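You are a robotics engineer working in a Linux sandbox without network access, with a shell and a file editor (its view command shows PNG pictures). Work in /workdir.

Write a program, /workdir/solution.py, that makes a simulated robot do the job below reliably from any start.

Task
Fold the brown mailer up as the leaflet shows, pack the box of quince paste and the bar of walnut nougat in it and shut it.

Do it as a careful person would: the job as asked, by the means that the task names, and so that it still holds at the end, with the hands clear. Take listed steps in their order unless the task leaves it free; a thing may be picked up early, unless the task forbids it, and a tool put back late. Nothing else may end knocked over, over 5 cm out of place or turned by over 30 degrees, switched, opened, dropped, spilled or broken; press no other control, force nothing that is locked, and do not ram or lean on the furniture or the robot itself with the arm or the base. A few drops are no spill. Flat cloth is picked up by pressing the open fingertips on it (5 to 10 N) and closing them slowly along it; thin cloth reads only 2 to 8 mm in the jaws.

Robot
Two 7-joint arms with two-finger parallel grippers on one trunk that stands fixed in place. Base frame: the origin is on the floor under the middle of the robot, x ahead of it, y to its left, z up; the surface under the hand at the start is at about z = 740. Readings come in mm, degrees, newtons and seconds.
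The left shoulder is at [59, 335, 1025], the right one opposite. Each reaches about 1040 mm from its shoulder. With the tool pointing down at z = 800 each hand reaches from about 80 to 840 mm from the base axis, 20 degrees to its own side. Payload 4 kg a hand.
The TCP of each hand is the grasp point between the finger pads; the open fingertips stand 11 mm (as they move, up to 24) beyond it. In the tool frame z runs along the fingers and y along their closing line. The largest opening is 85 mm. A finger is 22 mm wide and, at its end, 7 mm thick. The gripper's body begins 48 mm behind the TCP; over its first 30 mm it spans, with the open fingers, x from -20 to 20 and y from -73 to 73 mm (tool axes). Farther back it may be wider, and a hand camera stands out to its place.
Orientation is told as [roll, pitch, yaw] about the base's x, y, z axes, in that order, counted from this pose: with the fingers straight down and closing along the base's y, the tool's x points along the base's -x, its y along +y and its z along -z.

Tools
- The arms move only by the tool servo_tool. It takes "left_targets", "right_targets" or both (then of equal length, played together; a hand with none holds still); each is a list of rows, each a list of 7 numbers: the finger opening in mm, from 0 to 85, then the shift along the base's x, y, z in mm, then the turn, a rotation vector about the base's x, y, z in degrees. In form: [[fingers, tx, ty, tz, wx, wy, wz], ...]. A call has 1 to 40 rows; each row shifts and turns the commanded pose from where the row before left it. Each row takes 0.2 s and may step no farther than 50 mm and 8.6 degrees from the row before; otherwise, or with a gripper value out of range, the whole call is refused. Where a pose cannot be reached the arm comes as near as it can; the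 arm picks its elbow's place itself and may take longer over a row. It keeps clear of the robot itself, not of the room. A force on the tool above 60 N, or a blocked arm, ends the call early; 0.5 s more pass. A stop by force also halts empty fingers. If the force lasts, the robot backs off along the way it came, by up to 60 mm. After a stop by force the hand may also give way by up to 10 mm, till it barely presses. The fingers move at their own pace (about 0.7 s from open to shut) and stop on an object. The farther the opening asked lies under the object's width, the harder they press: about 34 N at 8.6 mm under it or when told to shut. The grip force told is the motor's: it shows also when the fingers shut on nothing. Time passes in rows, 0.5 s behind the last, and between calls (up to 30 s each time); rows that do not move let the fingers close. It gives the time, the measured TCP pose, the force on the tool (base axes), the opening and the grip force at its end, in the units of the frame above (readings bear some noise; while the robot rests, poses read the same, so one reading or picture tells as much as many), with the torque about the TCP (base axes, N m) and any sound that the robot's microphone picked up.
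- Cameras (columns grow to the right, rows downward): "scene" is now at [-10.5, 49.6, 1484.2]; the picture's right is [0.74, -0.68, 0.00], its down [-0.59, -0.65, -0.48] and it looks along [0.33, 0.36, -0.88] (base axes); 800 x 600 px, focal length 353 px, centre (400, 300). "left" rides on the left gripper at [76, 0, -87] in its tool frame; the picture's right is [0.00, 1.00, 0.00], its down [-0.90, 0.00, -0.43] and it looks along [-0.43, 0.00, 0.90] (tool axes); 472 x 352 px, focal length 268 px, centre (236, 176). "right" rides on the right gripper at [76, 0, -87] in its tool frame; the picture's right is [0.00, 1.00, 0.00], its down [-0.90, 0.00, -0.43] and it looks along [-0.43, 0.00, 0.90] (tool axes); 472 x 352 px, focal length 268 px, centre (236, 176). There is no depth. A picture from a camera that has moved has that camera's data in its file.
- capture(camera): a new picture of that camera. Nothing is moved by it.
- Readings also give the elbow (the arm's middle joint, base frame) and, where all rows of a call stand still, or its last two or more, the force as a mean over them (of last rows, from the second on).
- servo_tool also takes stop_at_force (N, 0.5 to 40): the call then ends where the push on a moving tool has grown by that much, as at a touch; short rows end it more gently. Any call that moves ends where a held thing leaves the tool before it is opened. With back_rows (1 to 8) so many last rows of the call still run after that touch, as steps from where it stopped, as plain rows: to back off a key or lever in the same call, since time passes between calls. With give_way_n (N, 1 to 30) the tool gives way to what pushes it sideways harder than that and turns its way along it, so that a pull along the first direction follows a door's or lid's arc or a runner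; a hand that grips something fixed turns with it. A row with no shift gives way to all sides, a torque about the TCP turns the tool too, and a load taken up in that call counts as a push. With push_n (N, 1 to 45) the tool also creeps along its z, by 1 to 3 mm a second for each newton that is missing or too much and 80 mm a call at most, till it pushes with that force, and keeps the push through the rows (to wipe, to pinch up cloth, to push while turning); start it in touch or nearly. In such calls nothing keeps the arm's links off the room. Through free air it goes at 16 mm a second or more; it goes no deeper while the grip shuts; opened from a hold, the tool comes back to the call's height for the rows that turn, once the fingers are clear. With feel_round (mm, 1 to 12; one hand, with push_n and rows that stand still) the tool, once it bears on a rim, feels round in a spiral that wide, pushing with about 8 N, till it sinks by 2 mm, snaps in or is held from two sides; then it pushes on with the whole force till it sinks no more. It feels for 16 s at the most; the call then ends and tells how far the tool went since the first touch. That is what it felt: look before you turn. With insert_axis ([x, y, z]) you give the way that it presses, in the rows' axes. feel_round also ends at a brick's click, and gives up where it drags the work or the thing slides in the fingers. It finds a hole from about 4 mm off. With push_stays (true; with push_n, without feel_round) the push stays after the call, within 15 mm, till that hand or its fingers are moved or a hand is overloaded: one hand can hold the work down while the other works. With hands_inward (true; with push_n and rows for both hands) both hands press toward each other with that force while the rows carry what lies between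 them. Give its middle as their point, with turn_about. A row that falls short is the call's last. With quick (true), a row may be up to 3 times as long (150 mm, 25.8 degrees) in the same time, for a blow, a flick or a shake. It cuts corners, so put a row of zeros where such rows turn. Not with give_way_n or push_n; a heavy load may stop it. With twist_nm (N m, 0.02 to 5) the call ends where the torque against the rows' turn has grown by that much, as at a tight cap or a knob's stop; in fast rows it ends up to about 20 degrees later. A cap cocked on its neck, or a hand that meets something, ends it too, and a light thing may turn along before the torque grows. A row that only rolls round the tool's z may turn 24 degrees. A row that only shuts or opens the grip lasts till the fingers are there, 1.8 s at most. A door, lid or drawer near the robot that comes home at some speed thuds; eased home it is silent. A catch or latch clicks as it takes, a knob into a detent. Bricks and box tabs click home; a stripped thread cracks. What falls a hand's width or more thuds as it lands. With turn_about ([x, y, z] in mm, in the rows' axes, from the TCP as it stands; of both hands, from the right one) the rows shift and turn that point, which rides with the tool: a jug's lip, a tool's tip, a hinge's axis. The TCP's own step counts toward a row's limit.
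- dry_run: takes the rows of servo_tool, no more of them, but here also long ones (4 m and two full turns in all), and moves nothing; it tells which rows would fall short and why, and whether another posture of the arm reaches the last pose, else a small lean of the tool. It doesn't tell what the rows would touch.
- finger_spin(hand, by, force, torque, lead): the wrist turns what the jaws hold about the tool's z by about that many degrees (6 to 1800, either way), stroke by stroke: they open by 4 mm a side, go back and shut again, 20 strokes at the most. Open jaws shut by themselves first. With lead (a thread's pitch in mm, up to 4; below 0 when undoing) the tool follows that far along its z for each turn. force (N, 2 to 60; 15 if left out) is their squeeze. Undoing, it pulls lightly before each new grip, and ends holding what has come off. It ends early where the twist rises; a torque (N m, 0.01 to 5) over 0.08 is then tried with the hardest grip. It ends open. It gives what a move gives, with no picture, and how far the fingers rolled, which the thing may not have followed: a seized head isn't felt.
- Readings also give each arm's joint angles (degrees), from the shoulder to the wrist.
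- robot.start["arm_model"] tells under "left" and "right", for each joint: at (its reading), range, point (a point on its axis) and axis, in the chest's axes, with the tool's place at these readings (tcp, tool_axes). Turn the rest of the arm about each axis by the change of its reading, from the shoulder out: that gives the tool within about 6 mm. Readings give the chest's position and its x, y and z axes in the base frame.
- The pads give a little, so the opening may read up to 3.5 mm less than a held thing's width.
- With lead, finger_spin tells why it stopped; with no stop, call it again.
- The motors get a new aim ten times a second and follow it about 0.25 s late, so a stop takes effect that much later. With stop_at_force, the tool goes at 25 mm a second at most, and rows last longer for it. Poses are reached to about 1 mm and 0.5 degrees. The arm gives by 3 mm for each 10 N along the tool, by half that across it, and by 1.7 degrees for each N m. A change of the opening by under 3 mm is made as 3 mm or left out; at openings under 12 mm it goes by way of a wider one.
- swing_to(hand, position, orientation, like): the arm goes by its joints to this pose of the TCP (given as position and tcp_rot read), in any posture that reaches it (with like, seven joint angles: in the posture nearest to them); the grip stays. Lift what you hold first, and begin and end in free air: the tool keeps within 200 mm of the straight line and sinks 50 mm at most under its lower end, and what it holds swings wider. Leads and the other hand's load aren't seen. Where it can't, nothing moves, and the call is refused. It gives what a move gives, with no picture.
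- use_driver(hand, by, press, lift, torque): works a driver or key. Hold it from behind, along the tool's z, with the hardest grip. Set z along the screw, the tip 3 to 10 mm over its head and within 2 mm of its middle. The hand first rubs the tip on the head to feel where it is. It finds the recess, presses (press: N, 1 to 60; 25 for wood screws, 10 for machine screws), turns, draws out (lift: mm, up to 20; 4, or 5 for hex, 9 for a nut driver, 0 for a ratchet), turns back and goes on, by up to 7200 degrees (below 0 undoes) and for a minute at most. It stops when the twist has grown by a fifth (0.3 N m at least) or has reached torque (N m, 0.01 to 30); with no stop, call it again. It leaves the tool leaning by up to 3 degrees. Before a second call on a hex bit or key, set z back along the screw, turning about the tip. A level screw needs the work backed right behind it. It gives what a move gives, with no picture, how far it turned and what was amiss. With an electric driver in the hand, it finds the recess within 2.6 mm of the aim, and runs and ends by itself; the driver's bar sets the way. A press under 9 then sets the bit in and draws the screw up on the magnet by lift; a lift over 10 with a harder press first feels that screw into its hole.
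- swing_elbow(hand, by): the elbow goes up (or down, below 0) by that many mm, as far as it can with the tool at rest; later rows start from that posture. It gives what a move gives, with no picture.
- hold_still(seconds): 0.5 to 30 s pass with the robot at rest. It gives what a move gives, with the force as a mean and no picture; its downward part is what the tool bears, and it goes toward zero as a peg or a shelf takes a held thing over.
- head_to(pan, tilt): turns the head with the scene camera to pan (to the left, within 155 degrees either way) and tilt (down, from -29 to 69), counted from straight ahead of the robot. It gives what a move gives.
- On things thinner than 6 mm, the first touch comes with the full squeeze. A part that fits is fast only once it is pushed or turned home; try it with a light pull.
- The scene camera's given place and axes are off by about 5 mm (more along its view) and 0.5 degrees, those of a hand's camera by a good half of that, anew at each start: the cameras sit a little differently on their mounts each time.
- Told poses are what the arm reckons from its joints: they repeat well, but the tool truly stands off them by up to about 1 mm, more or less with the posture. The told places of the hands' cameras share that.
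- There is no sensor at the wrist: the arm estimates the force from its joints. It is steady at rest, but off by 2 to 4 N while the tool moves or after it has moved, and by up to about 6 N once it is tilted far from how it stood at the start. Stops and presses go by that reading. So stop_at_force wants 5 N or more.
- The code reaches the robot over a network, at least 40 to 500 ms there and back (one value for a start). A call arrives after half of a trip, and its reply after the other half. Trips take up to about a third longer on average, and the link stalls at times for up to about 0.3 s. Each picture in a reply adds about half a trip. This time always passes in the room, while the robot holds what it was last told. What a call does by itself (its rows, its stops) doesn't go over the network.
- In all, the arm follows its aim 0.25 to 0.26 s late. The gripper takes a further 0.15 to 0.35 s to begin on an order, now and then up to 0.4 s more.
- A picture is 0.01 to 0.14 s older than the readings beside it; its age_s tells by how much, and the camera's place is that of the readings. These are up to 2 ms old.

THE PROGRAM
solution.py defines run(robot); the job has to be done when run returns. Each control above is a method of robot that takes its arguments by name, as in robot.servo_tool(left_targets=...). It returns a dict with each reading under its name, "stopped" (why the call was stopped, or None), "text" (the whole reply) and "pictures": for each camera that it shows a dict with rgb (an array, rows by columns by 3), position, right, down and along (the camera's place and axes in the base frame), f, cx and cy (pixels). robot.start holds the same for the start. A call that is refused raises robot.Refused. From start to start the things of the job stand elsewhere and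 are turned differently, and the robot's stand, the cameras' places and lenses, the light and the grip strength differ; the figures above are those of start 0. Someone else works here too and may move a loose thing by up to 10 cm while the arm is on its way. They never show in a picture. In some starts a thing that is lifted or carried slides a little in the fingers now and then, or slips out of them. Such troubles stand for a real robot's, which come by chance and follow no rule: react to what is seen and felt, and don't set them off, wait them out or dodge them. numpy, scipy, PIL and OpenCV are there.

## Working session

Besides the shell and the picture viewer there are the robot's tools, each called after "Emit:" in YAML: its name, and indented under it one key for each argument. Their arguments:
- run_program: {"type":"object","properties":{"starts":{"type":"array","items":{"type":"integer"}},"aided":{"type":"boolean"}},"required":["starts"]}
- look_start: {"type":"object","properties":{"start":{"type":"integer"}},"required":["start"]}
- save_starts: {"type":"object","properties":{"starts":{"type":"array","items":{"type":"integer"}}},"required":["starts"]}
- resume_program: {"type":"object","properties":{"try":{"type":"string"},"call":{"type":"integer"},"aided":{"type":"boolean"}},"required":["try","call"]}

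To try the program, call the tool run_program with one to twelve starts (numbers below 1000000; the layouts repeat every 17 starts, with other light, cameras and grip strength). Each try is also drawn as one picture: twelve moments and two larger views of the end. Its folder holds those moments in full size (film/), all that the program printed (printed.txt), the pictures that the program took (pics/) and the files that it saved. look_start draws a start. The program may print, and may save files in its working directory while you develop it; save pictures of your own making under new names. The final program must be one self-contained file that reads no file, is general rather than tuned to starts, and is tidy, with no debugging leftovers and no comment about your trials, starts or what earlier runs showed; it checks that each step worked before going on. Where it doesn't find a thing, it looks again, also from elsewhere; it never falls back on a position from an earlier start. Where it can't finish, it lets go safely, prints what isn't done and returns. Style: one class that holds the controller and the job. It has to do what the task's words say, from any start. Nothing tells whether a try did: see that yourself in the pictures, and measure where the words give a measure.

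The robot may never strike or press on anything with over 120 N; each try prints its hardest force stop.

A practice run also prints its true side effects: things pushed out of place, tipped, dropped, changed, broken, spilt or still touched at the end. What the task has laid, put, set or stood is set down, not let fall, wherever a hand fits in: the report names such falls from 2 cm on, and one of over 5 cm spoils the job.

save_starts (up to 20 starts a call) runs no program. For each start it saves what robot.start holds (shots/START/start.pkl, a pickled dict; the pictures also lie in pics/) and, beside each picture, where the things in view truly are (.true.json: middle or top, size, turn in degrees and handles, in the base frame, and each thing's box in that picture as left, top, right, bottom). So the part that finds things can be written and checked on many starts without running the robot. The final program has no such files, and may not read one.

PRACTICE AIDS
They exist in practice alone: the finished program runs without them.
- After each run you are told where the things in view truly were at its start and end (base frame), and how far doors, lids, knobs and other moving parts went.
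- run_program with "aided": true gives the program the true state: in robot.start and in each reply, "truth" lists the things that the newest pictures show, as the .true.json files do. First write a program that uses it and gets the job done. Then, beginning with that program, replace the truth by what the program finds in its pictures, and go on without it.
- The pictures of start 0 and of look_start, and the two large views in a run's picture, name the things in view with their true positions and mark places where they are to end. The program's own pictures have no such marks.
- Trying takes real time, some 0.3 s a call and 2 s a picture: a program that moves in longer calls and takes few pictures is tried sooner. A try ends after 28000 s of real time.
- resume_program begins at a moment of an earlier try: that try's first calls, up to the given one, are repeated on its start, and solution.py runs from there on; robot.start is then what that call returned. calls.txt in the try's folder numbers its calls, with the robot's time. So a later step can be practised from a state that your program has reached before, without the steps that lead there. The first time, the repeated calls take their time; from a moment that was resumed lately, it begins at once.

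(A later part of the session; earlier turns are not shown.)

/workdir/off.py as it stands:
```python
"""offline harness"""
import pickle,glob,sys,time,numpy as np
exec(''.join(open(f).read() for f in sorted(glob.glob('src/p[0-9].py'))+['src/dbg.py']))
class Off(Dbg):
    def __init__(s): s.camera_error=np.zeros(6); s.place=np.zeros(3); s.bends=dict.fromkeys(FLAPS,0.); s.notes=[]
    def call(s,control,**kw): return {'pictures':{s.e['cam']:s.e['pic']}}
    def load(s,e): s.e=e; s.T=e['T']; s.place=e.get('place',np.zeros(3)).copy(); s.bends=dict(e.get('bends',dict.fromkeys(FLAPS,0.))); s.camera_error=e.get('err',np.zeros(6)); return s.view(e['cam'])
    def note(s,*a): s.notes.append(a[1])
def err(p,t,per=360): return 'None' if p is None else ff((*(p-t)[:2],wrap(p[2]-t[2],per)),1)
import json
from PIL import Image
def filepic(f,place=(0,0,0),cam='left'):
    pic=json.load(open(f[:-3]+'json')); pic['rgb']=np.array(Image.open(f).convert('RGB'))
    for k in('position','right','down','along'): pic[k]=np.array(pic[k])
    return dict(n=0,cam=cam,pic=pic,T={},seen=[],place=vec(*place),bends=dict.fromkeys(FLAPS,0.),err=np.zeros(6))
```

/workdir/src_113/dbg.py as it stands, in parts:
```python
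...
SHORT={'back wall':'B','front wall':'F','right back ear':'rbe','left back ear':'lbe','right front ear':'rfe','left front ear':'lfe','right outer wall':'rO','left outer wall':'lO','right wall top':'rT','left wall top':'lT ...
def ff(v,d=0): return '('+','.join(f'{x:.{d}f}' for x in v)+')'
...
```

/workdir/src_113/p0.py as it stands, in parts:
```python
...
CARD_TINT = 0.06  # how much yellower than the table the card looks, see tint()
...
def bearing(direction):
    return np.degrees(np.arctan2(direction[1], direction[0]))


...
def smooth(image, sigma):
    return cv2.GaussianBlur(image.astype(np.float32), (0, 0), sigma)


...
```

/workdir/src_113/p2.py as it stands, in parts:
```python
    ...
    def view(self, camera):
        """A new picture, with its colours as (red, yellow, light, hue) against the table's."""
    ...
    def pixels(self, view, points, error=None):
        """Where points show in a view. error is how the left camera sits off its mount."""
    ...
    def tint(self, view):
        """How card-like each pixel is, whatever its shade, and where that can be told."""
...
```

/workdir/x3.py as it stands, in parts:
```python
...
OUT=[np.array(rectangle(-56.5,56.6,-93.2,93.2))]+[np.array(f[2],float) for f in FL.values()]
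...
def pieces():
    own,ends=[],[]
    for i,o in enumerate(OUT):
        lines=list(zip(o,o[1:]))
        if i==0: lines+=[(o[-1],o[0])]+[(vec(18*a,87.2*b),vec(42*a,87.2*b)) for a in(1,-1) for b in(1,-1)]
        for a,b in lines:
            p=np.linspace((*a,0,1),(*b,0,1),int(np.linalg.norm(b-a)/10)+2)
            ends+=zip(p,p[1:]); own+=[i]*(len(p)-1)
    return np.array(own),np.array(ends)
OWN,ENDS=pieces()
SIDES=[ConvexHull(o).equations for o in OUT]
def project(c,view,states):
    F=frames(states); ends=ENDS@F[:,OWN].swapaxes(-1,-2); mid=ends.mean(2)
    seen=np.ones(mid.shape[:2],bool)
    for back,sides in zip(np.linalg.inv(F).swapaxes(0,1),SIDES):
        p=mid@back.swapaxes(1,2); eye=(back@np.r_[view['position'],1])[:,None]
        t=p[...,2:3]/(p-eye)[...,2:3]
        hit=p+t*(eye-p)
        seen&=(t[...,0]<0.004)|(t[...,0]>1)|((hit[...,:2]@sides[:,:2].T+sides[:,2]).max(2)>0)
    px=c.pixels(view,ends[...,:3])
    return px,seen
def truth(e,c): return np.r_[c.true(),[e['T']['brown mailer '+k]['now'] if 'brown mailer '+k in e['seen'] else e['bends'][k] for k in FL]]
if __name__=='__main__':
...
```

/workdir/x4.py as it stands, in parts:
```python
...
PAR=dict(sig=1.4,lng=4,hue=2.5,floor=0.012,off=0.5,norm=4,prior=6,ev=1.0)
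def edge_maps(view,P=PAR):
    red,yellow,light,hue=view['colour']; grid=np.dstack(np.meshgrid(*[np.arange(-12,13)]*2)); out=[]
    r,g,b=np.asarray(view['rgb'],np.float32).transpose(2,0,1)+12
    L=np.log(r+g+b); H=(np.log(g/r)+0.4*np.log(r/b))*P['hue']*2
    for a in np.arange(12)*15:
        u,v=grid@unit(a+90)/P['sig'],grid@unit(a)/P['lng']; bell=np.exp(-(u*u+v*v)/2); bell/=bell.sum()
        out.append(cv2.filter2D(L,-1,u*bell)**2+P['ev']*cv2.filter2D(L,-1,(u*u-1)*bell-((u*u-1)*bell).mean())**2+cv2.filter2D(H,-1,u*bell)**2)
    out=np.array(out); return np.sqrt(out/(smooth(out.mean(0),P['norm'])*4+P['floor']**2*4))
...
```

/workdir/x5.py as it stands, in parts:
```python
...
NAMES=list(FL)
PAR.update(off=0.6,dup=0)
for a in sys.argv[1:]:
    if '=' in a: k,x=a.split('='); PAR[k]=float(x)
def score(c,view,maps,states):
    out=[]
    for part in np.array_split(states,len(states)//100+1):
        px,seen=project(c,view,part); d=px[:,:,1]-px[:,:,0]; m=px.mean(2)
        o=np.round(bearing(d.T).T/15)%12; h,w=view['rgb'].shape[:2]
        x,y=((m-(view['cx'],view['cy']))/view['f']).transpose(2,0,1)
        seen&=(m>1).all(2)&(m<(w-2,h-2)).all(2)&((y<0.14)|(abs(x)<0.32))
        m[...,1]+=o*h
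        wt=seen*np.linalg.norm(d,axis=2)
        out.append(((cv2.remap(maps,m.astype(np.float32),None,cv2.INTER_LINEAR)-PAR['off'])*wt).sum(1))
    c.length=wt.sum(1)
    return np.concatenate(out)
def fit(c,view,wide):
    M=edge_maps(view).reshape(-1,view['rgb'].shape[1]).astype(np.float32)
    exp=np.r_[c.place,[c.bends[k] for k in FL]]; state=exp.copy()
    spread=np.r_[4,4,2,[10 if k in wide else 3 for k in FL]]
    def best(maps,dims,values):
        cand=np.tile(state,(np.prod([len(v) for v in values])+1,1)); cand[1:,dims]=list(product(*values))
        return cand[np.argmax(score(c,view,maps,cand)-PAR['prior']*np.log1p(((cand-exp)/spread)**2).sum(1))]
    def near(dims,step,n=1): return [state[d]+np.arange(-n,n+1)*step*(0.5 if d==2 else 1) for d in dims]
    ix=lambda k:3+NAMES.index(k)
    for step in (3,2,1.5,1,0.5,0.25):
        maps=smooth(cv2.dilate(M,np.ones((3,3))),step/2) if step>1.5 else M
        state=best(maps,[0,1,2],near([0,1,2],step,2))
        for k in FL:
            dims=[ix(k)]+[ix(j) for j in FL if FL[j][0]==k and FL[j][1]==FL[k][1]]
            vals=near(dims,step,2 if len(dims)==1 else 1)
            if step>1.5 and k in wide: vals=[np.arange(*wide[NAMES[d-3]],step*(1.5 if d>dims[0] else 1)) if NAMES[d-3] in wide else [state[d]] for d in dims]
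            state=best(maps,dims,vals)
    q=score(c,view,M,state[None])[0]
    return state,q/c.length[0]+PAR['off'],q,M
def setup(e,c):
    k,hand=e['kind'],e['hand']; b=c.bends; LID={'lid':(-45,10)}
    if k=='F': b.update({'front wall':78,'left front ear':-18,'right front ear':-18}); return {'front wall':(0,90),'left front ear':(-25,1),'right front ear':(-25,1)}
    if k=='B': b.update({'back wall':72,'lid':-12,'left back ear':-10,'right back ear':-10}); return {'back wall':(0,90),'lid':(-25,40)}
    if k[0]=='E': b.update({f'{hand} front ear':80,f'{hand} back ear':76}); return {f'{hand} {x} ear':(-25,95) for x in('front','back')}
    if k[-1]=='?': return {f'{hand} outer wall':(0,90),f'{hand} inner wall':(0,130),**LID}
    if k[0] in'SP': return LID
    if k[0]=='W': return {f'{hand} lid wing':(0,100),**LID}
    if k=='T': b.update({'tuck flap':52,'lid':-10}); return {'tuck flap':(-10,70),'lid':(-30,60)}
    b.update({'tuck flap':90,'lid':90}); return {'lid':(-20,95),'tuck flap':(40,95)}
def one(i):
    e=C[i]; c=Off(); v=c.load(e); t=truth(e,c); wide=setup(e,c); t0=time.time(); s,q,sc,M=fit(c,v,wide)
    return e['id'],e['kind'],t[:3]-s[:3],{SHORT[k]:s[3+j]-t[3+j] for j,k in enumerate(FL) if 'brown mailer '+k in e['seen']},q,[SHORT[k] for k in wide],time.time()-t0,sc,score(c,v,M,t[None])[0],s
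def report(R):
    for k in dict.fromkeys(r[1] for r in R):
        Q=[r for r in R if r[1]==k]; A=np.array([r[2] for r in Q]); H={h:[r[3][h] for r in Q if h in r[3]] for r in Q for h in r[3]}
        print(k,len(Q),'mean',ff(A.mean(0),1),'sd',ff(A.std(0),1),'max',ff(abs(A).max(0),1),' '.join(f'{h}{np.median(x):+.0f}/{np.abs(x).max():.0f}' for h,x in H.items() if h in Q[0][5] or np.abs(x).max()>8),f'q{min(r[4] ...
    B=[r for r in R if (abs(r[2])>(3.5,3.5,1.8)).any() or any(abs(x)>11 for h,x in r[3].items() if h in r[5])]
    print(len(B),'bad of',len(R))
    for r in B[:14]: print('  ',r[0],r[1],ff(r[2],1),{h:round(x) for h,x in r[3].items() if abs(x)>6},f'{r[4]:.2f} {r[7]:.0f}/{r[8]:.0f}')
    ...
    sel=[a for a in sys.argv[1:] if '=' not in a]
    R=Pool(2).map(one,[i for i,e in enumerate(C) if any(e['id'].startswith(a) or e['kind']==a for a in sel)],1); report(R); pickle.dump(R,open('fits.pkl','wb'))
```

View /workdir/pics/a.png

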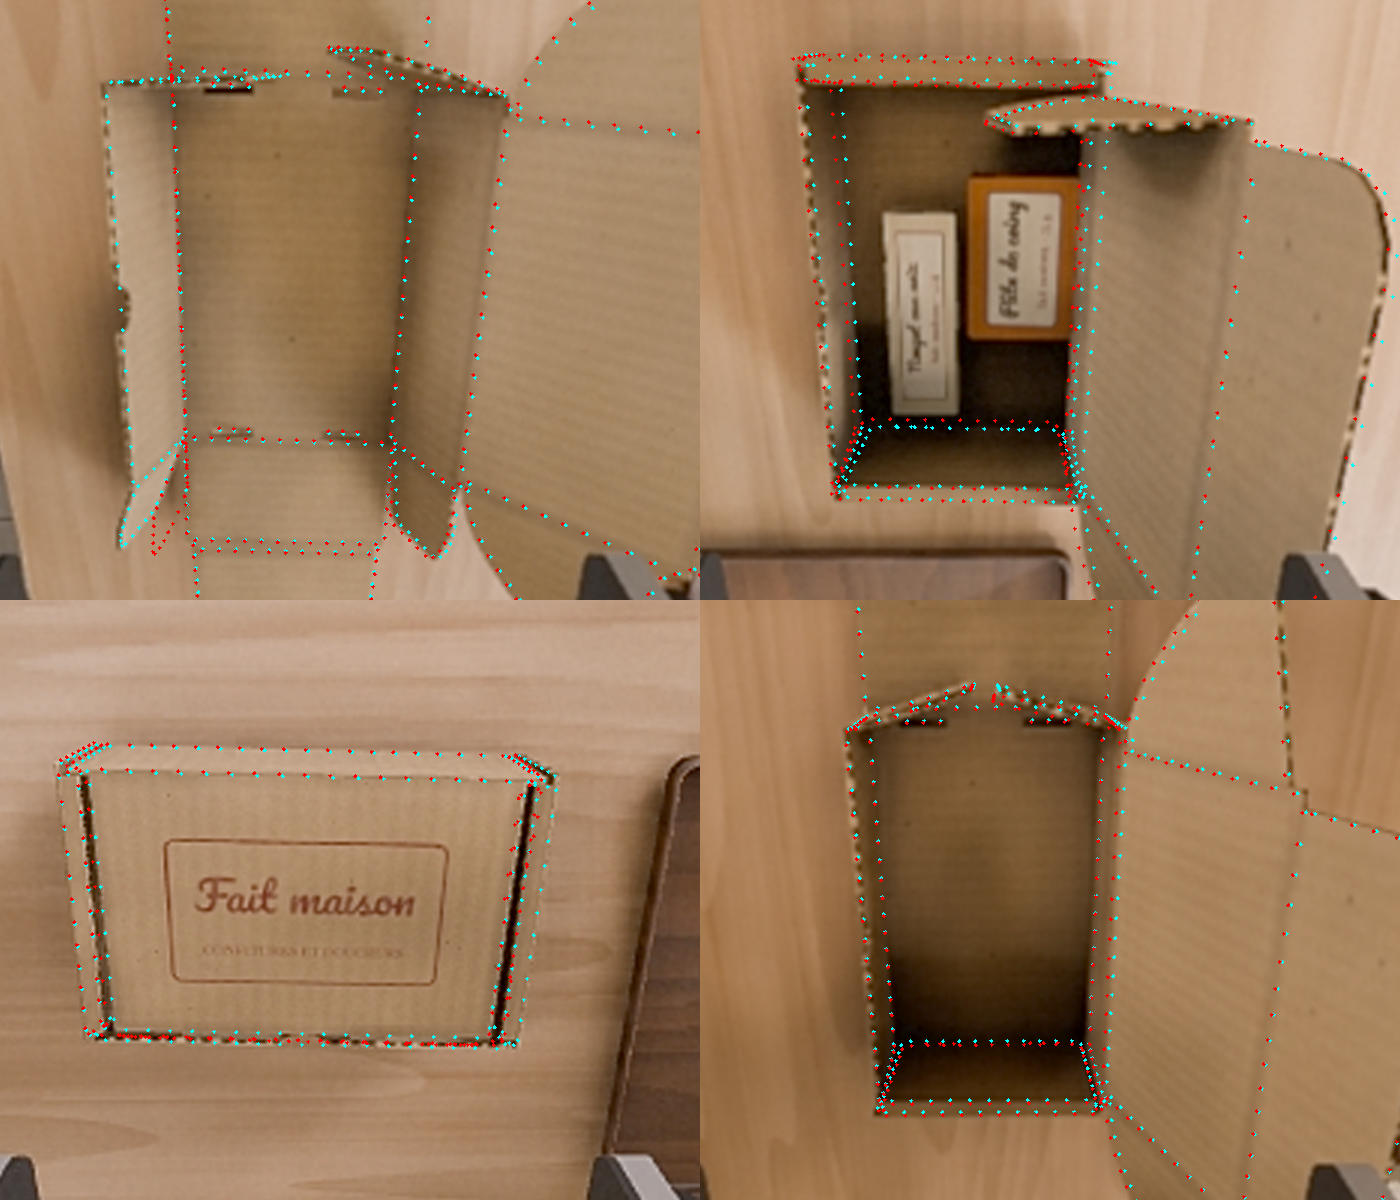

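```bash
cd /workdir && python - <<'P'
s=open('x5.py').read()
a=s.index('def score'); b=s.index('def fit')
s=s[:a]+'''def score(c,view,maps,states):
    out=[]; h,w=view['rgb'].shape[:2]; maps=maps.reshape(12,-1); K=np.ones((int(PAR['dil']),)*2,np.uint8)
    for part in np.array_split(states,len(states)//100+1):
        px,seen=project(c,view,part); d=px[:,:,1]-px[:,:,0]
        o=(np.round(bearing(d.T).T/15)%12+1)*seen
        for p,k in zip(np.clip(px*16,-1e5,1e5).astype(np.int32),o):
            canvas=np.zeros((h,w),np.uint8)
            for j in range(1,13): cv2.polylines(canvas,p[k==j],False,j,shift=4)
            canvas=cv2.dilate(canvas,K).ravel(); at=np.flatnonzero(canvas>0)
            val=maps[canvas[at]-1,at]; out.append(val.sum()/PAR['dil'])
    c.length=[(val!=0).sum()/PAR['dil']]
    return np.array(out)
'''+s[b:]
s=s.replace("M=edge_maps(view).reshape(-1,view['rgb'].shape[1]).astype(np.float32)","""y,x=(np.indices(view['rgb'].shape[:2]).T-(view['cy'],view['cx'])).T/view['f']
    M=((edge_maps(view)-PAR['off'])*((y<0.14)|(abs(x)<0.32))).reshape(-1,view['rgb'].shape[1]).astype(np.float32)""")
s=s.replace("        for k in FL:\n            dims=[ix(k)]+[ix(j) for j in FL if","        free=[k for k in FL if k in wide or c.bends[k]!=90]\n        for k in free:\n            dims=[ix(k)]+[ix(j) for j in free if")
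s=s.replace("PAR.update(off=0.6,dup=0)","PAR.update(off=0.55,dil=3)").replace("smooth(cv2.dilate(M,np.ones((3,3))),step/2) if","cv2.dilate(M,np.ones((3,3))) if")
s=s.replace("    if k[-1]=='?': return {f'{hand} outer wall':(0,90),f'{hand} inner wall':(0,130),**LID}","    if k[-1]=='?': return {f'{hand} outer wall':(0,90),**LID}")
open('x5.py','w').write(s)
P
export OMP_NUM_THREADS=1 OPENBLAS_NUM_THREADS=1; time python x5.py 112 09 10
```

```text
F 35 mean (-0.0,-0.1,-0.1) sd (0.7,1.0,0.4) max (1.7,2.2,1.2) F+0/2 lfe+2/4 rfe+1/2 q0.84 t1.8
B 35 mean (-1.1,-0.8,-0.2) sd (1.2,1.0,0.5) max (3.8,3.0,1.2) B+2/4 L-4/7 lbe-2/10 q0.85 t3.2
El 34 mean (-0.7,-1.4,-0.1) sd (0.8,1.4,0.5) max (2.6,3.9,1.5) F+1/27 lfe+10/89 lbe-1/4 rfe+0/8 rW+4/9 q0.80 t1.9
Er 35 mean (-0.2,0.9,0.0) sd (1.0,1.1,0.5) max (2.1,2.6,1.4) rfe-3/11 rbe+0/2 q0.81 t1.9
Sr 29 mean (-0.8,1.6,-0.2) sd (1.1,0.8,0.5) max (3.0,3.5,1.0) L-3/6 q0.81 t1.4
Sl 24 mean (-0.1,1.3,-0.0) sd (0.9,1.0,0.4) max (2.2,2.9,0.8) L-2/6 rT-1/8 q0.84 t1.2
P 50 mean (-0.6,1.5,0.1) sd (1.0,1.0,0.4) max (3.9,3.1,1.1) L-2/4 rT-1/9 q0.80 t1.1
Wl 22 mean (2.1,-0.9,-0.1) sd (1.5,1.8,0.4) max (6.7,6.2,1.0) L-0/4 lW-0/4 rT-0/11 q0.78 t1.2
Wr 24 mean (-0.6,-1.7,1.2) sd (7.8,16.4,4.4) max (37.7,80.2,17.7) L+0/19 T-1/27 rW-1/75 rT-1/11 rI+1/10 q0.32 t1.2
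T 23 mean (0.2,1.4,0.0) sd (2.1,0.8,0.8) max (4.7,2.7,3.4) L-0/2 T+1/7 rT-0/11 rI+1/10 q0.67 t2.6
L 42 mean (-0.1,0.6,0.1) sd (4.0,2.5,0.4) max (24.9,15.9,1.1) L-1/37 T-30/36 rT+1/14 rI-1/13 q0.65 t2.4
Sl? 18 mean (-6.5,3.8,0.6) sd (24.1,12.2,3.1) max (106.0,40.3,13.1) B+2/36 L-3/25 T+2/17 lfe+5/18 lbe+2/9 lO-7/53 lT-57/57 lI-6/51 q0.39 t1.4
62 bad of 371
   095_4:124 El (-0.1,-1.2,-0.4) {'F': 18, 'lfe': 15} 0.85 694/592
   095_4:401 L (24.9,15.9,-0.3) {'L': -37, 'T': 16} 0.65 107/426
   096_3:437 L (-0.8,0.8,0.1) {'T': -31, 'rT': 8, 'rI': -7} 0.95 523/494
   096_4:399 L (-0.3,-0.1,-0.6) {'T': -30} 0.98 542/502
   096_4:409 L (-0.1,0.1,-0.7) {'T': -34} 0.94 503/483
   097_0:146 El (-1.2,-3.9,0.2) {} 0.87 755/542
   097_0:316 P (-3.9,3.1,0.6) {} 0.81 508/383
   097_0:349 Wl (0.4,-3.5,-0.4) {} 0.87 598/368
   097_0:422 L (-2.4,-0.2,0.6) {'T': -29} 0.99 555/406
   097_0:432 L (-1.2,-0.8,0.1) {'T': -30} 0.97 512/422
   097_2:141 El (-1.6,-1.7,0.4) {'F': 16, 'lfe': 14} 0.86 707/652
   097_2:418 L (-1.7,1.0,-0.4) {'T': -22, 'rT': 7} 1.02 568/464
   097_2:428 L (-0.9,0.3,0.1) {'T': -30, 'rT': 9, 'rI': -9} 0.98 535/446
   097_8:264 Sl? (-1.4,-6.0,-0.4) {'L': -10, 'T': 12, 'lfe': -8, 'lbe': -9, 'lO': -53, 'lT': -56} 0.73 436/512
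real	5m28.545s
user	10m44.047s
sys	0m4.420s
```

```bash
cd /workdir && python - <<'P'
s=open('x5.py').read()
s=s.replace("""    return e['id'],e['kind']""","""    b0=dict(c.bends); sc2=0
    if (abs(t[:3]-s[:3])>(3.5,3.5,1.8)).any() or any(abs(s-t)[3+NAMES.index(k)]>11 for k in wide if k!='tuck flap'):
        c.place=t[:3]; c.bends.update({k:x for k,x in zip(FL,t[3:]) if b0[k]!=90}); sc2=fit(c,v,{})[2]
        if PAR.get('v'): print(e['id'],ff(t[:3]-e['place']),{SHORT[k]:(round(b0[k]),round(x),round(y)) for k,x,y in zip(FL,t[3:],s[3:]) if abs(b0[k]-x)>4 or abs(x-y)>4})
    return e['id'],e['kind']""").replace("score(c,v,M,t[None])[0],s","sc2,s").replace("if h in r[5])]","if h in r[5] and (h,r[1])!=('T','L'))]")
open('x5.py','w').write(s)
P
export OMP_NUM_THREADS=1 OPENBLAS_NUM_THREADS=1; time python x5.py El Wl Wr T v=1
```

```text
097_0:146 (1,-5,-1) {'F': (81, 74, 74), 'B': (68, 59, 61), 'rbe': (0, -6, -2)}
099_5:352 (-0,0,1) {'L': (-26, -15, -15), 'T': (-11, -1, -5)}
099_8:370 (1,8,20) {'L': (-69, -10, 9), 'T': (-8, -1, -6), 'rW': (0, 1, 75)}
099_8:427 (-5,-6,-7) {'L': (-10, -18, -18), 'T': (52, -1, 6), 'rW': (94, 94, 90)}
101_10:135 (1,-2,-1) {'F': (80, 74, 75), 'L': (-12, -19, -18), 'lfe': (80, 81, 94), 'rW': (0, 0, 6)}
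101_11:127 (2,-3,-0) {'F': (82, 74, 75), 'B': (67, 62, 64), 'L': (-12, -17, -17), 'lfe': (80, 83, 94), 'rbe': (0, -7, -4)}
104_245:132 (1,-3,-1) {'F': (81, 74, 75), 'B': (67, 62, 62), 'lfe': (80, 82, 94)}
112_242:125 (4,-2,-2) {'F': (88, 75, 96), 'L': (-13, -21, -19), 'T': (0, 1, 8), 'lfe': (80, 87, -2), 'rbe': (0, -7, -2)}
112_250:142 (0,-3,-1) {'F': (79, 75, 75), 'B': (68, 63, 65), 'L': (-14, -18, -23), 'lfe': (80, 81, 94), 'lW': (0, 1, 6), 'rbe': (0, -8, -7)}
112_323:135 (3,-3,-1) {'F': (83, 69, 96), 'L': (-12, -17, -17), 'lfe': (80, 84, 96), 'rfe': (-22, -14, -18), 'rbe': (0, -6, -2)}
112_347:382 (3,4,-0) {'L': (-25, -15, -17), 'T': (2, -1, 3)}
112_349:141 (-0,-0,-2) {'F': (79, 72, 92), 'B': (65, 61, 63), 'L': (-12, -22, -23), 'T': (-4, 0, -1), 'lfe': (80, 82, 96), 'rfe': (-22, -17, -24), 'rbe': (0, -6, -2)}
095_4:124 (1,-3,-2) {'F': (80, 73, 91), 'B': (67, 60, 61), 'L': (-14, -18, -20), 'lfe': (80, 81, 96), 'rbe': (0, -6, -2), 'rW': (0, 0, 5)}
097_0:349 (0,-0,-0) {'L': (-22, -15, -15)}
097_2:141 (1,-2,-1) {'F': (81, 74, 90), 'B': (71, 62, 63), 'lfe': (80, 81, 96), 'rbe': (0, -8, -3), 'rW': (0, 0, 6)}
099_8:354 (0,-2,-0) {'L': (-32, -15, -15), 'T': (-7, -1, -3), 'lW': (93, 94, 98)}
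099_8:382 (-42,-84,13) {'L': (-105, -10, 9), 'T': (-21, -1, -20), 'rW': (63, 1, 2)}
099_8:442 (-3,0,-1) {}
100_1:344 (-0,0,-1) {'L': (-24, -14, -18)}
100_7:134 (-0,-2,-1) {'F': (82, 74, 74), 'B': (68, 61, 63), 'lfe': (80, 81, 93)}
101_12:141 (2,-3,-1) {'F': (81, 75, 75), 'L': (-9, -18, -18), 'lfe': (80, 82, 94), 'rbe': (0, -6, -2), 'rO': (0, 0, 5)}
104_248:136 (2,-3,-1) {'F': (83, 72, 91), 'B': (68, 63, 62), 'lfe': (80, 81, 93), 'rfe': (-22, -18, -22), 'rbe': (0, -8, -2), 'rW': (0, 0, 10)}
112_240:362 (-3,-1,-1) {'L': (-23, -15, -15)}
112_242:338 (1,2,-1) {'L': (-25, -14, -15)}
112_347:134 (3,-3,-2) {'F': (81, 75, 74), 'lfe': (80, 83, 95)}
112_348:135 (2,-3,-1) {'F': (84, 73, 95), 'B': (66, 62, 63), 'rbe': (0, -5, -1)}
El 34 mean (-0.7,-1.4,-0.1) sd (0.8,1.4,0.5) max (2.6,3.9,1.5) F+1/27 lfe+10/89 lbe-1/4 rfe+0/8 rW+4/9 q0.80 t3.4
Wl 22 mean (2.1,-0.9,-0.1) sd (1.5,1.8,0.4) max (6.7,6.2,1.0) L-0/4 lW-0/4 rT-0/11 q0.78 t1.1
Wr 24 mean (-0.6,-1.7,1.2) sd (7.8,16.4,4.4) max (37.7,80.2,17.7) L+0/19 T-1/27 rW-1/75 rT-1/11 rI+1/10 q0.32 t1.1
T 23 mean (0.2,1.4,0.0) sd (2.1,0.8,0.8) max (4.7,2.7,3.4) L-0/2 T+1/7 rT-0/11 rI+1/10 q0.67 t2.4
26 bad of 103
   095_4:124 El (-0.1,-1.2,-0.4) {'F': 18, 'lfe': 15} 0.85 694/803
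   097_0:146 El (-1.2,-3.9,0.2) {} 0.87 755/802
   097_0:349 Wl (0.4,-3.5,-0.4) {} 0.87 598/607
   097_2:141 El (-1.6,-1.7,0.4) {'F': 16, 'lfe': 14} 0.86 707/845
   099_5:352 Wr (3.6,1.9,0.8) {} 0.82 501/573
   099_8:354 Wl (1.7,6.2,-0.3) {} 0.79 432/579
   099_8:370 Wr (0.8,5.6,17.7) {'L': 19, 'rW': 75} 0.50 -65/686
   099_8:382 Wr (-37.7,-80.2,13.9) {'L': 19, 'T': -18} 0.32 -313/600
   099_8:427 T (-4.7,2.1,-3.4) {'T': 7} 0.67 201/660
   099_8:442 T (-4.1,1.8,0.7) {} 0.83 381/541
   100_1:344 Wl (6.7,-0.9,-0.5) {} 0.78 434/638
   100_7:134 El (-2.6,-0.7,-0.3) {'lfe': 12} 0.90 830/865
   101_10:135 El (-0.4,-1.7,0.0) {'lfe': 12} 0.89 816/815
   101_11:127 El (-0.6,-2.7,0.8) {'lfe': 12} 0.89 824/868
real	1m44.680s
user	3m23.572s
sys	0m1.672s
```

```bash
cd /workdir && python - <<'P'
s=open('x5.py').read()
s=s.replace("def score(c,view,maps,states):","def score(c,view,maps,states,used=True):").replace("%12+1)*seen","%12+1)*(seen&used)")
a=s.index("    def best(maps"); b=s.index("    q=score(")
s=s[:a]+'''    def best(dims,values,used=True):
        cand=np.tile(state,(np.prod([len(v) for v in values])+1,1)); cand[1:,dims]=list(product(*values))
        return cand[np.argmax(score(c,view,M,cand,used)-PAR['prior']*np.log1p(((cand-exp)/spread)**2).sum(1))]
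    def near(dims,step,n): return [state[d]+np.arange(-n,n+1)*step*(0.4 if d==2 else 1) for d in dims]
    ix=lambda k:3+NAMES.index(k)
    firm={'floor':True}; flat={'floor':True}
    for k,f in FL.items():
        flat[k]=flat[f[0]] and abs(c.bends[k])<3 and k not in wide
        firm[k]=flat[k] or (firm[f[0]] and c.bends[k]==90 and k not in wide)
    free=[k for k in FL if not firm[k]]
    used=np.array(list(firm.values()))[OWN]
    for step,n in((3,3),(1.5,1),(0.7,1)): state=best([0,1,2],near([0,1,2],step,n),used)
    for step in (2,1.5,1,0.5):
        for k in free:
            dims=[ix(k)]+[ix(j) for j in free if FL[j][0]==k and FL[j][1]==FL[k][1]]
            vals=near(dims,step,2 if len(dims)>1 else 3)
            if step==2: vals=[np.arange(*wide.get(NAMES[d-3],(exp[d]-12,exp[d]+13)),2 if d==dims[0] else 3) for d in dims[:1+(k=='back wall')]]
            state=best(dims,vals)
        state=best([0,1,2],near([0,1,2],step*0.7,1))
'''+s[b:]
open('x5.py','w').write(s)
P
export OMP_NUM_THREADS=1 OPENBLAS_NUM_THREADS=1; time python x5.py 09 1
```

```text
F 35 mean (-0.4,0.7,-0.1) sd (0.8,1.1,0.4) max (2.2,2.9,1.2) F+0/3 lfe+2/3 rfe-0/3 q0.83 t0.8
B 35 mean (0.6,0.1,-0.3) sd (0.8,1.0,0.5) max (2.5,2.8,1.3) B-0/1 L-2/7 lbe-2/9 T+1/26 q0.86 t2.1
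El 34 mean (0.4,0.3,-0.4) sd (0.7,1.1,0.4) max (2.0,2.8,1.6) F+1/32 T-1/19 lfe-4/10 lbe-3/10 rW+6/12 q0.83 t1.3
Er 35 mean (-0.1,0.0,0.2) sd (0.7,0.8,0.5) max (1.3,1.5,1.7) lW+3/11 rfe-4/9 rbe-1/3 q0.80 t1.3
Sr 29 mean (0.3,-1.4,0.1) sd (1.3,3.7,0.6) max (2.7,8.7,1.6) L-1/35 T+1/22 lbe+1/10 rW-0/9 q0.67 t0.9
Sl 24 mean (0.2,1.2,-0.0) sd (0.6,0.9,0.4) max (1.5,2.9,0.7) L-3/3 T+1/34 rT-1/8 q0.84 t0.8
P 50 mean (0.1,1.3,0.1) sd (0.6,1.4,0.5) max (1.6,6.1,1.2) L-3/4 T+2/18 rT-1/9 q0.74 t0.9
Wl 22 mean (0.9,-0.9,-0.1) sd (0.8,2.2,0.4) max (3.5,8.1,1.0) L+0/4 lW-0/4 rT-0/11 q0.83 t0.9
Wr 24 mean (-1.2,-1.8,1.5) sd (11.1,15.5,4.6) max (53.2,75.9,18.8) L+1/18 T-2/18 lW-1/11 rW-1/68 rT-1/11 rI+1/10 q0.35 t0.9
T 23 mean (0.6,1.3,-0.1) sd (1.7,0.8,1.2) max (5.7,2.8,5.6) L-1/6 T+2/50 rT-0/11 rI+1/10 q0.60 t0.9
L 42 mean (-0.1,0.1,0.1) sd (3.8,0.9,0.4) max (23.4,2.0,1.1) L-1/2 T+1/30 rT+1/14 rI-1/13 q0.66 t1.5
Sl? 18 mean (-6.3,5.6,0.7) sd (25.2,14.4,3.7) max (110.0,55.4,15.7) B+2/23 L-4/8 T+2/38 lfe+4/17 lbe+2/8 lW+1/14 lO+12/24 lT-28/56 lI-6/51 q0.33 t1.1
23 bad of 371
   095_4:401 L (23.4,-0.8,-0.2) {'T': 24} 0.66 119/196
   096_3:364 Wl (0.7,8.1,-0.7) {'rT': 8} 0.83 537/538
   097_0:349 Wl (0.4,-3.5,-0.0) {} 0.87 589/599
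   097_2:214 Sr (1.3,2.5,1.1) {'L': 25} 0.79 433/759
   097_5:191 Sr (1.7,-4.8,0.7) {'L': -7} 0.76 454/459
   097_8:279 Sl? (1.6,55.4,1.0) {'B': 23, 'T': 15, 'lW': -14} 0.64 137/726
   097_8:291 Sl? (-110.0,34.3,15.7) {'lfe': -7, 'lbe': -8, 'lO': 24, 'lT': -56} 0.33 -235/34
   099_5:191 Sr (1.9,-6.6,0.8) {'L': -8} 0.76 460/461
   099_5:290 P (0.9,-6.1,1.2) {} 0.74 372/378
   099_8:219 Sr (0.1,-6.9,-0.0) {'L': 35, 'lbe': 6} 0.78 377/460
   099_8:321 P (-0.6,3.5,0.2) {'T': -7} 0.87 617/578
   099_8:370 Wr (10.5,2.1,18.8) {'L': 15, 'lW': -11, 'rW': 68} 0.50 -73/723
   099_8:382 Wr (-53.2,-75.9,14.4) {'L': 18, 'rW': 57} 0.35 -260/686
   099_8:427 T (-5.7,-0.9,-5.6) {'T': 50, 'rW': -8} 0.60 63/657/workdir/x3.py:54: RuntimeWarning: divide by zero encountered in divide
  t=p[...,2:3]/(p-eye)[...,2:3]
/workdir/x3.py:55: RuntimeWarning: invalid value encountered in multiply
  hit=p+t*(eye-p)
/workdir/x3.py:56: RuntimeWarning: invalid value encountered in matmul
  seen&=(t[...,0]<0.004)|(t[...,0]>1)|((hit[...,:2]@sides[:,:2].T+sides[:,2]).max(2)>0)
/workdir/x3.py:54: RuntimeWarning: divide by zero encountered in divide
  t=p[...,2:3]/(p-eye)[...,2:3]
/workdir/x3.py:55: RuntimeWarning: invalid value encountered in multiply
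  hit=p+t*(eye-p)
/workdir/x3.py:56: RuntimeWarning: invalid value encountered in matmul
  seen&=(t[...,0]<0.004)|(t[...,0]>1)|((hit[...,:2]@sides[:,:2].T+sides[:,2]).max(2)>0)

real	3m26.144s
user	6m43.295s
sys	0m3.355s
```

```bash
cd /workdir && python - <<'P'
s=open('x3.py').read()
s=s.replace("""            p=np.linspace((*a,0,1),(*b,0,1),int(np.linalg.norm(b-a)/10)+2)
""","""            p=np.linspace((*a,0,1),(*b,0,1),int(np.linalg.norm(b-a)/10)+2)
            if 'geo=1' in sys.argv and a[1]==b[1] and abs(a[1]) in(158.3,165.2):
                p[:,2]=-1.5; p[:,1]+=1.5*np.sign(a[1])
""").replace("    return px,seen\n","    c.polys=[np.clip(c.pixels(view,(np.c_[o,o[:,0]*0,o[:,0]**0]@f.swapaxes(1,2))[...,:3])*16,-1e5,1e5).astype(np.int32) for o,f in zip(OUT,F.swapaxes(0,1))]\n    return px,seen\n").replace("/(p-eye)[...,2:3]","/(p-eye+1e-9)[...,2:3]")
open('x3.py','w').write(s)
s=open('x5.py').read()
s=s.replace("for p,k in zip(np.clip(px*16,-1e5,1e5).astype(np.int32),o):","for p,k,*polys in zip(np.clip(px*16,-1e5,1e5).astype(np.int32),o,*c.polys):")
s=s.replace("out.append(val.sum()/PAR['dil'])","""sil=np.zeros((h,w),np.uint8)
            for q in polys: cv2.fillConvexPoly(sil,q,1,shift=4)
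            out.append(val.sum()/PAR['dil']+PAR['reg']*cv2.mean(c.reg,sil)[0]*cv2.countNonZero(sil)); c.q=val[val!=0].mean() if val.any() else 0""")
s=s.replace("    exp=np.r_","""    tint,known=c.tint(view); tint=np.clip(tint/CARD_TINT,-1,2.5); c.reg=(known*np.clip(tint-smooth(tint*known,PAR['rs'])/(smooth(known,PAR['rs'])+1e-6),-0.5,0.5)/PAR['rs']).astype(np.float32)
    exp=np.r_""").replace("dil=3)","dil=3,reg=1,rs=6)").replace("q/c.length[0]+PAR['off']","c.q+PAR['off']")
s=s.replace("for a in sel)]","for a in sel) and np.hypot(*(e['place'][:2]-e['T']['brown mailer']['centre'][:2]))<12 and not e['id'].startswith(('099_8','097_8'))]")
s=s.replace("    B=[r","    B=[r").replace("or np.abs(x).max()>8","or np.abs(x).max()>14")
open('x5.py','w').write(s)
P
export OMP_NUM_THREADS=1 OPENBLAS_NUM_THREADS=1; for o in "reg=0 geo=1" "reg=1" "reg=1 geo=1" ; do echo == $o; python x5.py Sr Sl P Wl Wr El $o | head -12; done
```

```text
== reg=0 geo=1
El 32 mean (0.4,0.5,-0.4) sd (0.7,1.1,0.4) max (2.0,3.6,1.5) F+1/23 lfe-4/10 lbe-3/11 q0.83 t1.4
Sr 27 mean (0.5,-0.3,0.2) sd (1.2,3.7,0.6) max (2.8,8.7,1.5) L-1/28 T+1/22 q0.75 t1.0
Sl 23 mean (0.3,1.6,-0.2) sd (0.6,0.9,0.4) max (1.5,3.0,0.9) L-3/3 T+2/34 q0.85 t0.9
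P 48 mean (0.1,1.8,-0.0) sd (0.6,0.9,0.4) max (1.6,3.4,0.9) L-2/5 T+1/14 q0.80 t0.9
Wl 21 mean (0.9,-1.4,-0.1) sd (0.9,0.8,0.4) max (3.5,3.3,1.0) L+0/3 lW+0/2 q0.85 t0.9
Wr 21 mean (0.7,1.6,0.0) sd (0.9,0.8,0.3) max (2.3,2.8,0.7) L+1/2 rW-0/4 q0.84 t1.0
9 bad of 172
   097_2:214 Sr (1.3,2.5,1.1) {'L': 25} 0.79 438/754
   097_5:191 Sr (1.7,-7.2,0.7) {'L': -7} 0.76 443/444
   099_5:191 Sr (1.5,-8.1,0.8) {'L': 26, 'lbe': 10} 0.75 342/458
   100_7:212 Sr (2.8,3.2,1.5) {'L': 28, 'rT': 7, 'rI': -7} 0.83 440/714
   112_240:362 Wl (3.5,-1.8,0.5) {} 0.89 637/651
== reg=1
El 32 mean (0.3,0.2,-0.3) sd (0.6,1.0,0.4) max (1.9,2.4,1.6) F+0/22 T-1/19 lfe-4/10 lbe-2/4 q0.83 t1.6
Sr 27 mean (0.4,0.2,0.1) sd (1.2,2.3,0.6) max (2.7,6.6,1.6) L-2/8 T+1/20 q0.75 t1.1
Sl 23 mean (0.3,1.3,-0.1) sd (0.6,0.9,0.4) max (1.5,2.9,0.9) L-3/3 T+1/35 q0.84 t1.0
P 48 mean (-0.1,1.4,0.1) sd (0.6,1.0,0.4) max (1.6,3.5,1.3) L-2/4 T+2/18 q0.77 t1.0
Wl 21 mean (0.9,-1.3,-0.1) sd (0.9,0.9,0.5) max (3.2,3.5,1.0) L+0/4 lW+0/2 q0.83 t1.0
Wr 21 mean (0.4,1.4,0.1) sd (0.9,1.0,0.3) max (2.5,2.7,0.8) L+1/3 rW-1/3 q0.81 t1.0
5 bad of 172
   097_0:349 Wl (-0.3,-3.5,-0.6) {'T': -9} 0.83 687/760
   097_2:295 P (-0.2,3.5,-0.3) {'T': -12} 0.88 852/845
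   097_5:191 Sr (1.7,-4.8,0.7) {'L': -7} 0.76 566/566
   099_5:191 Sr (1.9,-6.6,0.8) {'L': -8} 0.76 567/790
   112_240:215 Sr (-1.1,-6.3,-0.3) {'lbe': 8} 0.75 623/897
== reg=1 geo=1
El 32 mean (0.3,0.0,-0.3) sd (0.6,1.1,0.4) max (1.9,3.5,1.3) F+1/23 T-1/19 lfe-3/10 lbe-3/4 q0.82 t1.7
Sr 27 mean (0.5,1.3,0.0) sd (1.2,0.7,0.5) max (2.4,2.4,1.2) L-3/9 T+2/22 q0.82 t1.2
Sl 23 mean (0.2,1.5,-0.1) sd (0.7,0.9,0.4) max (1.5,3.0,0.9) L-3/4 T+2/36 q0.86 t1.1
P 48 mean (-0.1,1.8,-0.0) sd (0.6,0.9,0.4) max (1.6,3.4,0.9) L-2/4 T+1/16 q0.80 t1.1
Wl 21 mean (0.9,-1.4,-0.1) sd (0.9,0.8,0.5) max (3.5,3.3,1.0) L+0/3 lW+0/2 q0.83 t1.1
Wr 21 mean (0.5,1.6,-0.0) sd (0.9,0.8,0.4) max (2.5,2.9,0.8) L+1/3 rW-0/4 q0.84 t1.2
1 bad of 172
   112_240:362 Wl (3.5,-1.8,0.5) {} 0.89 817/831
```

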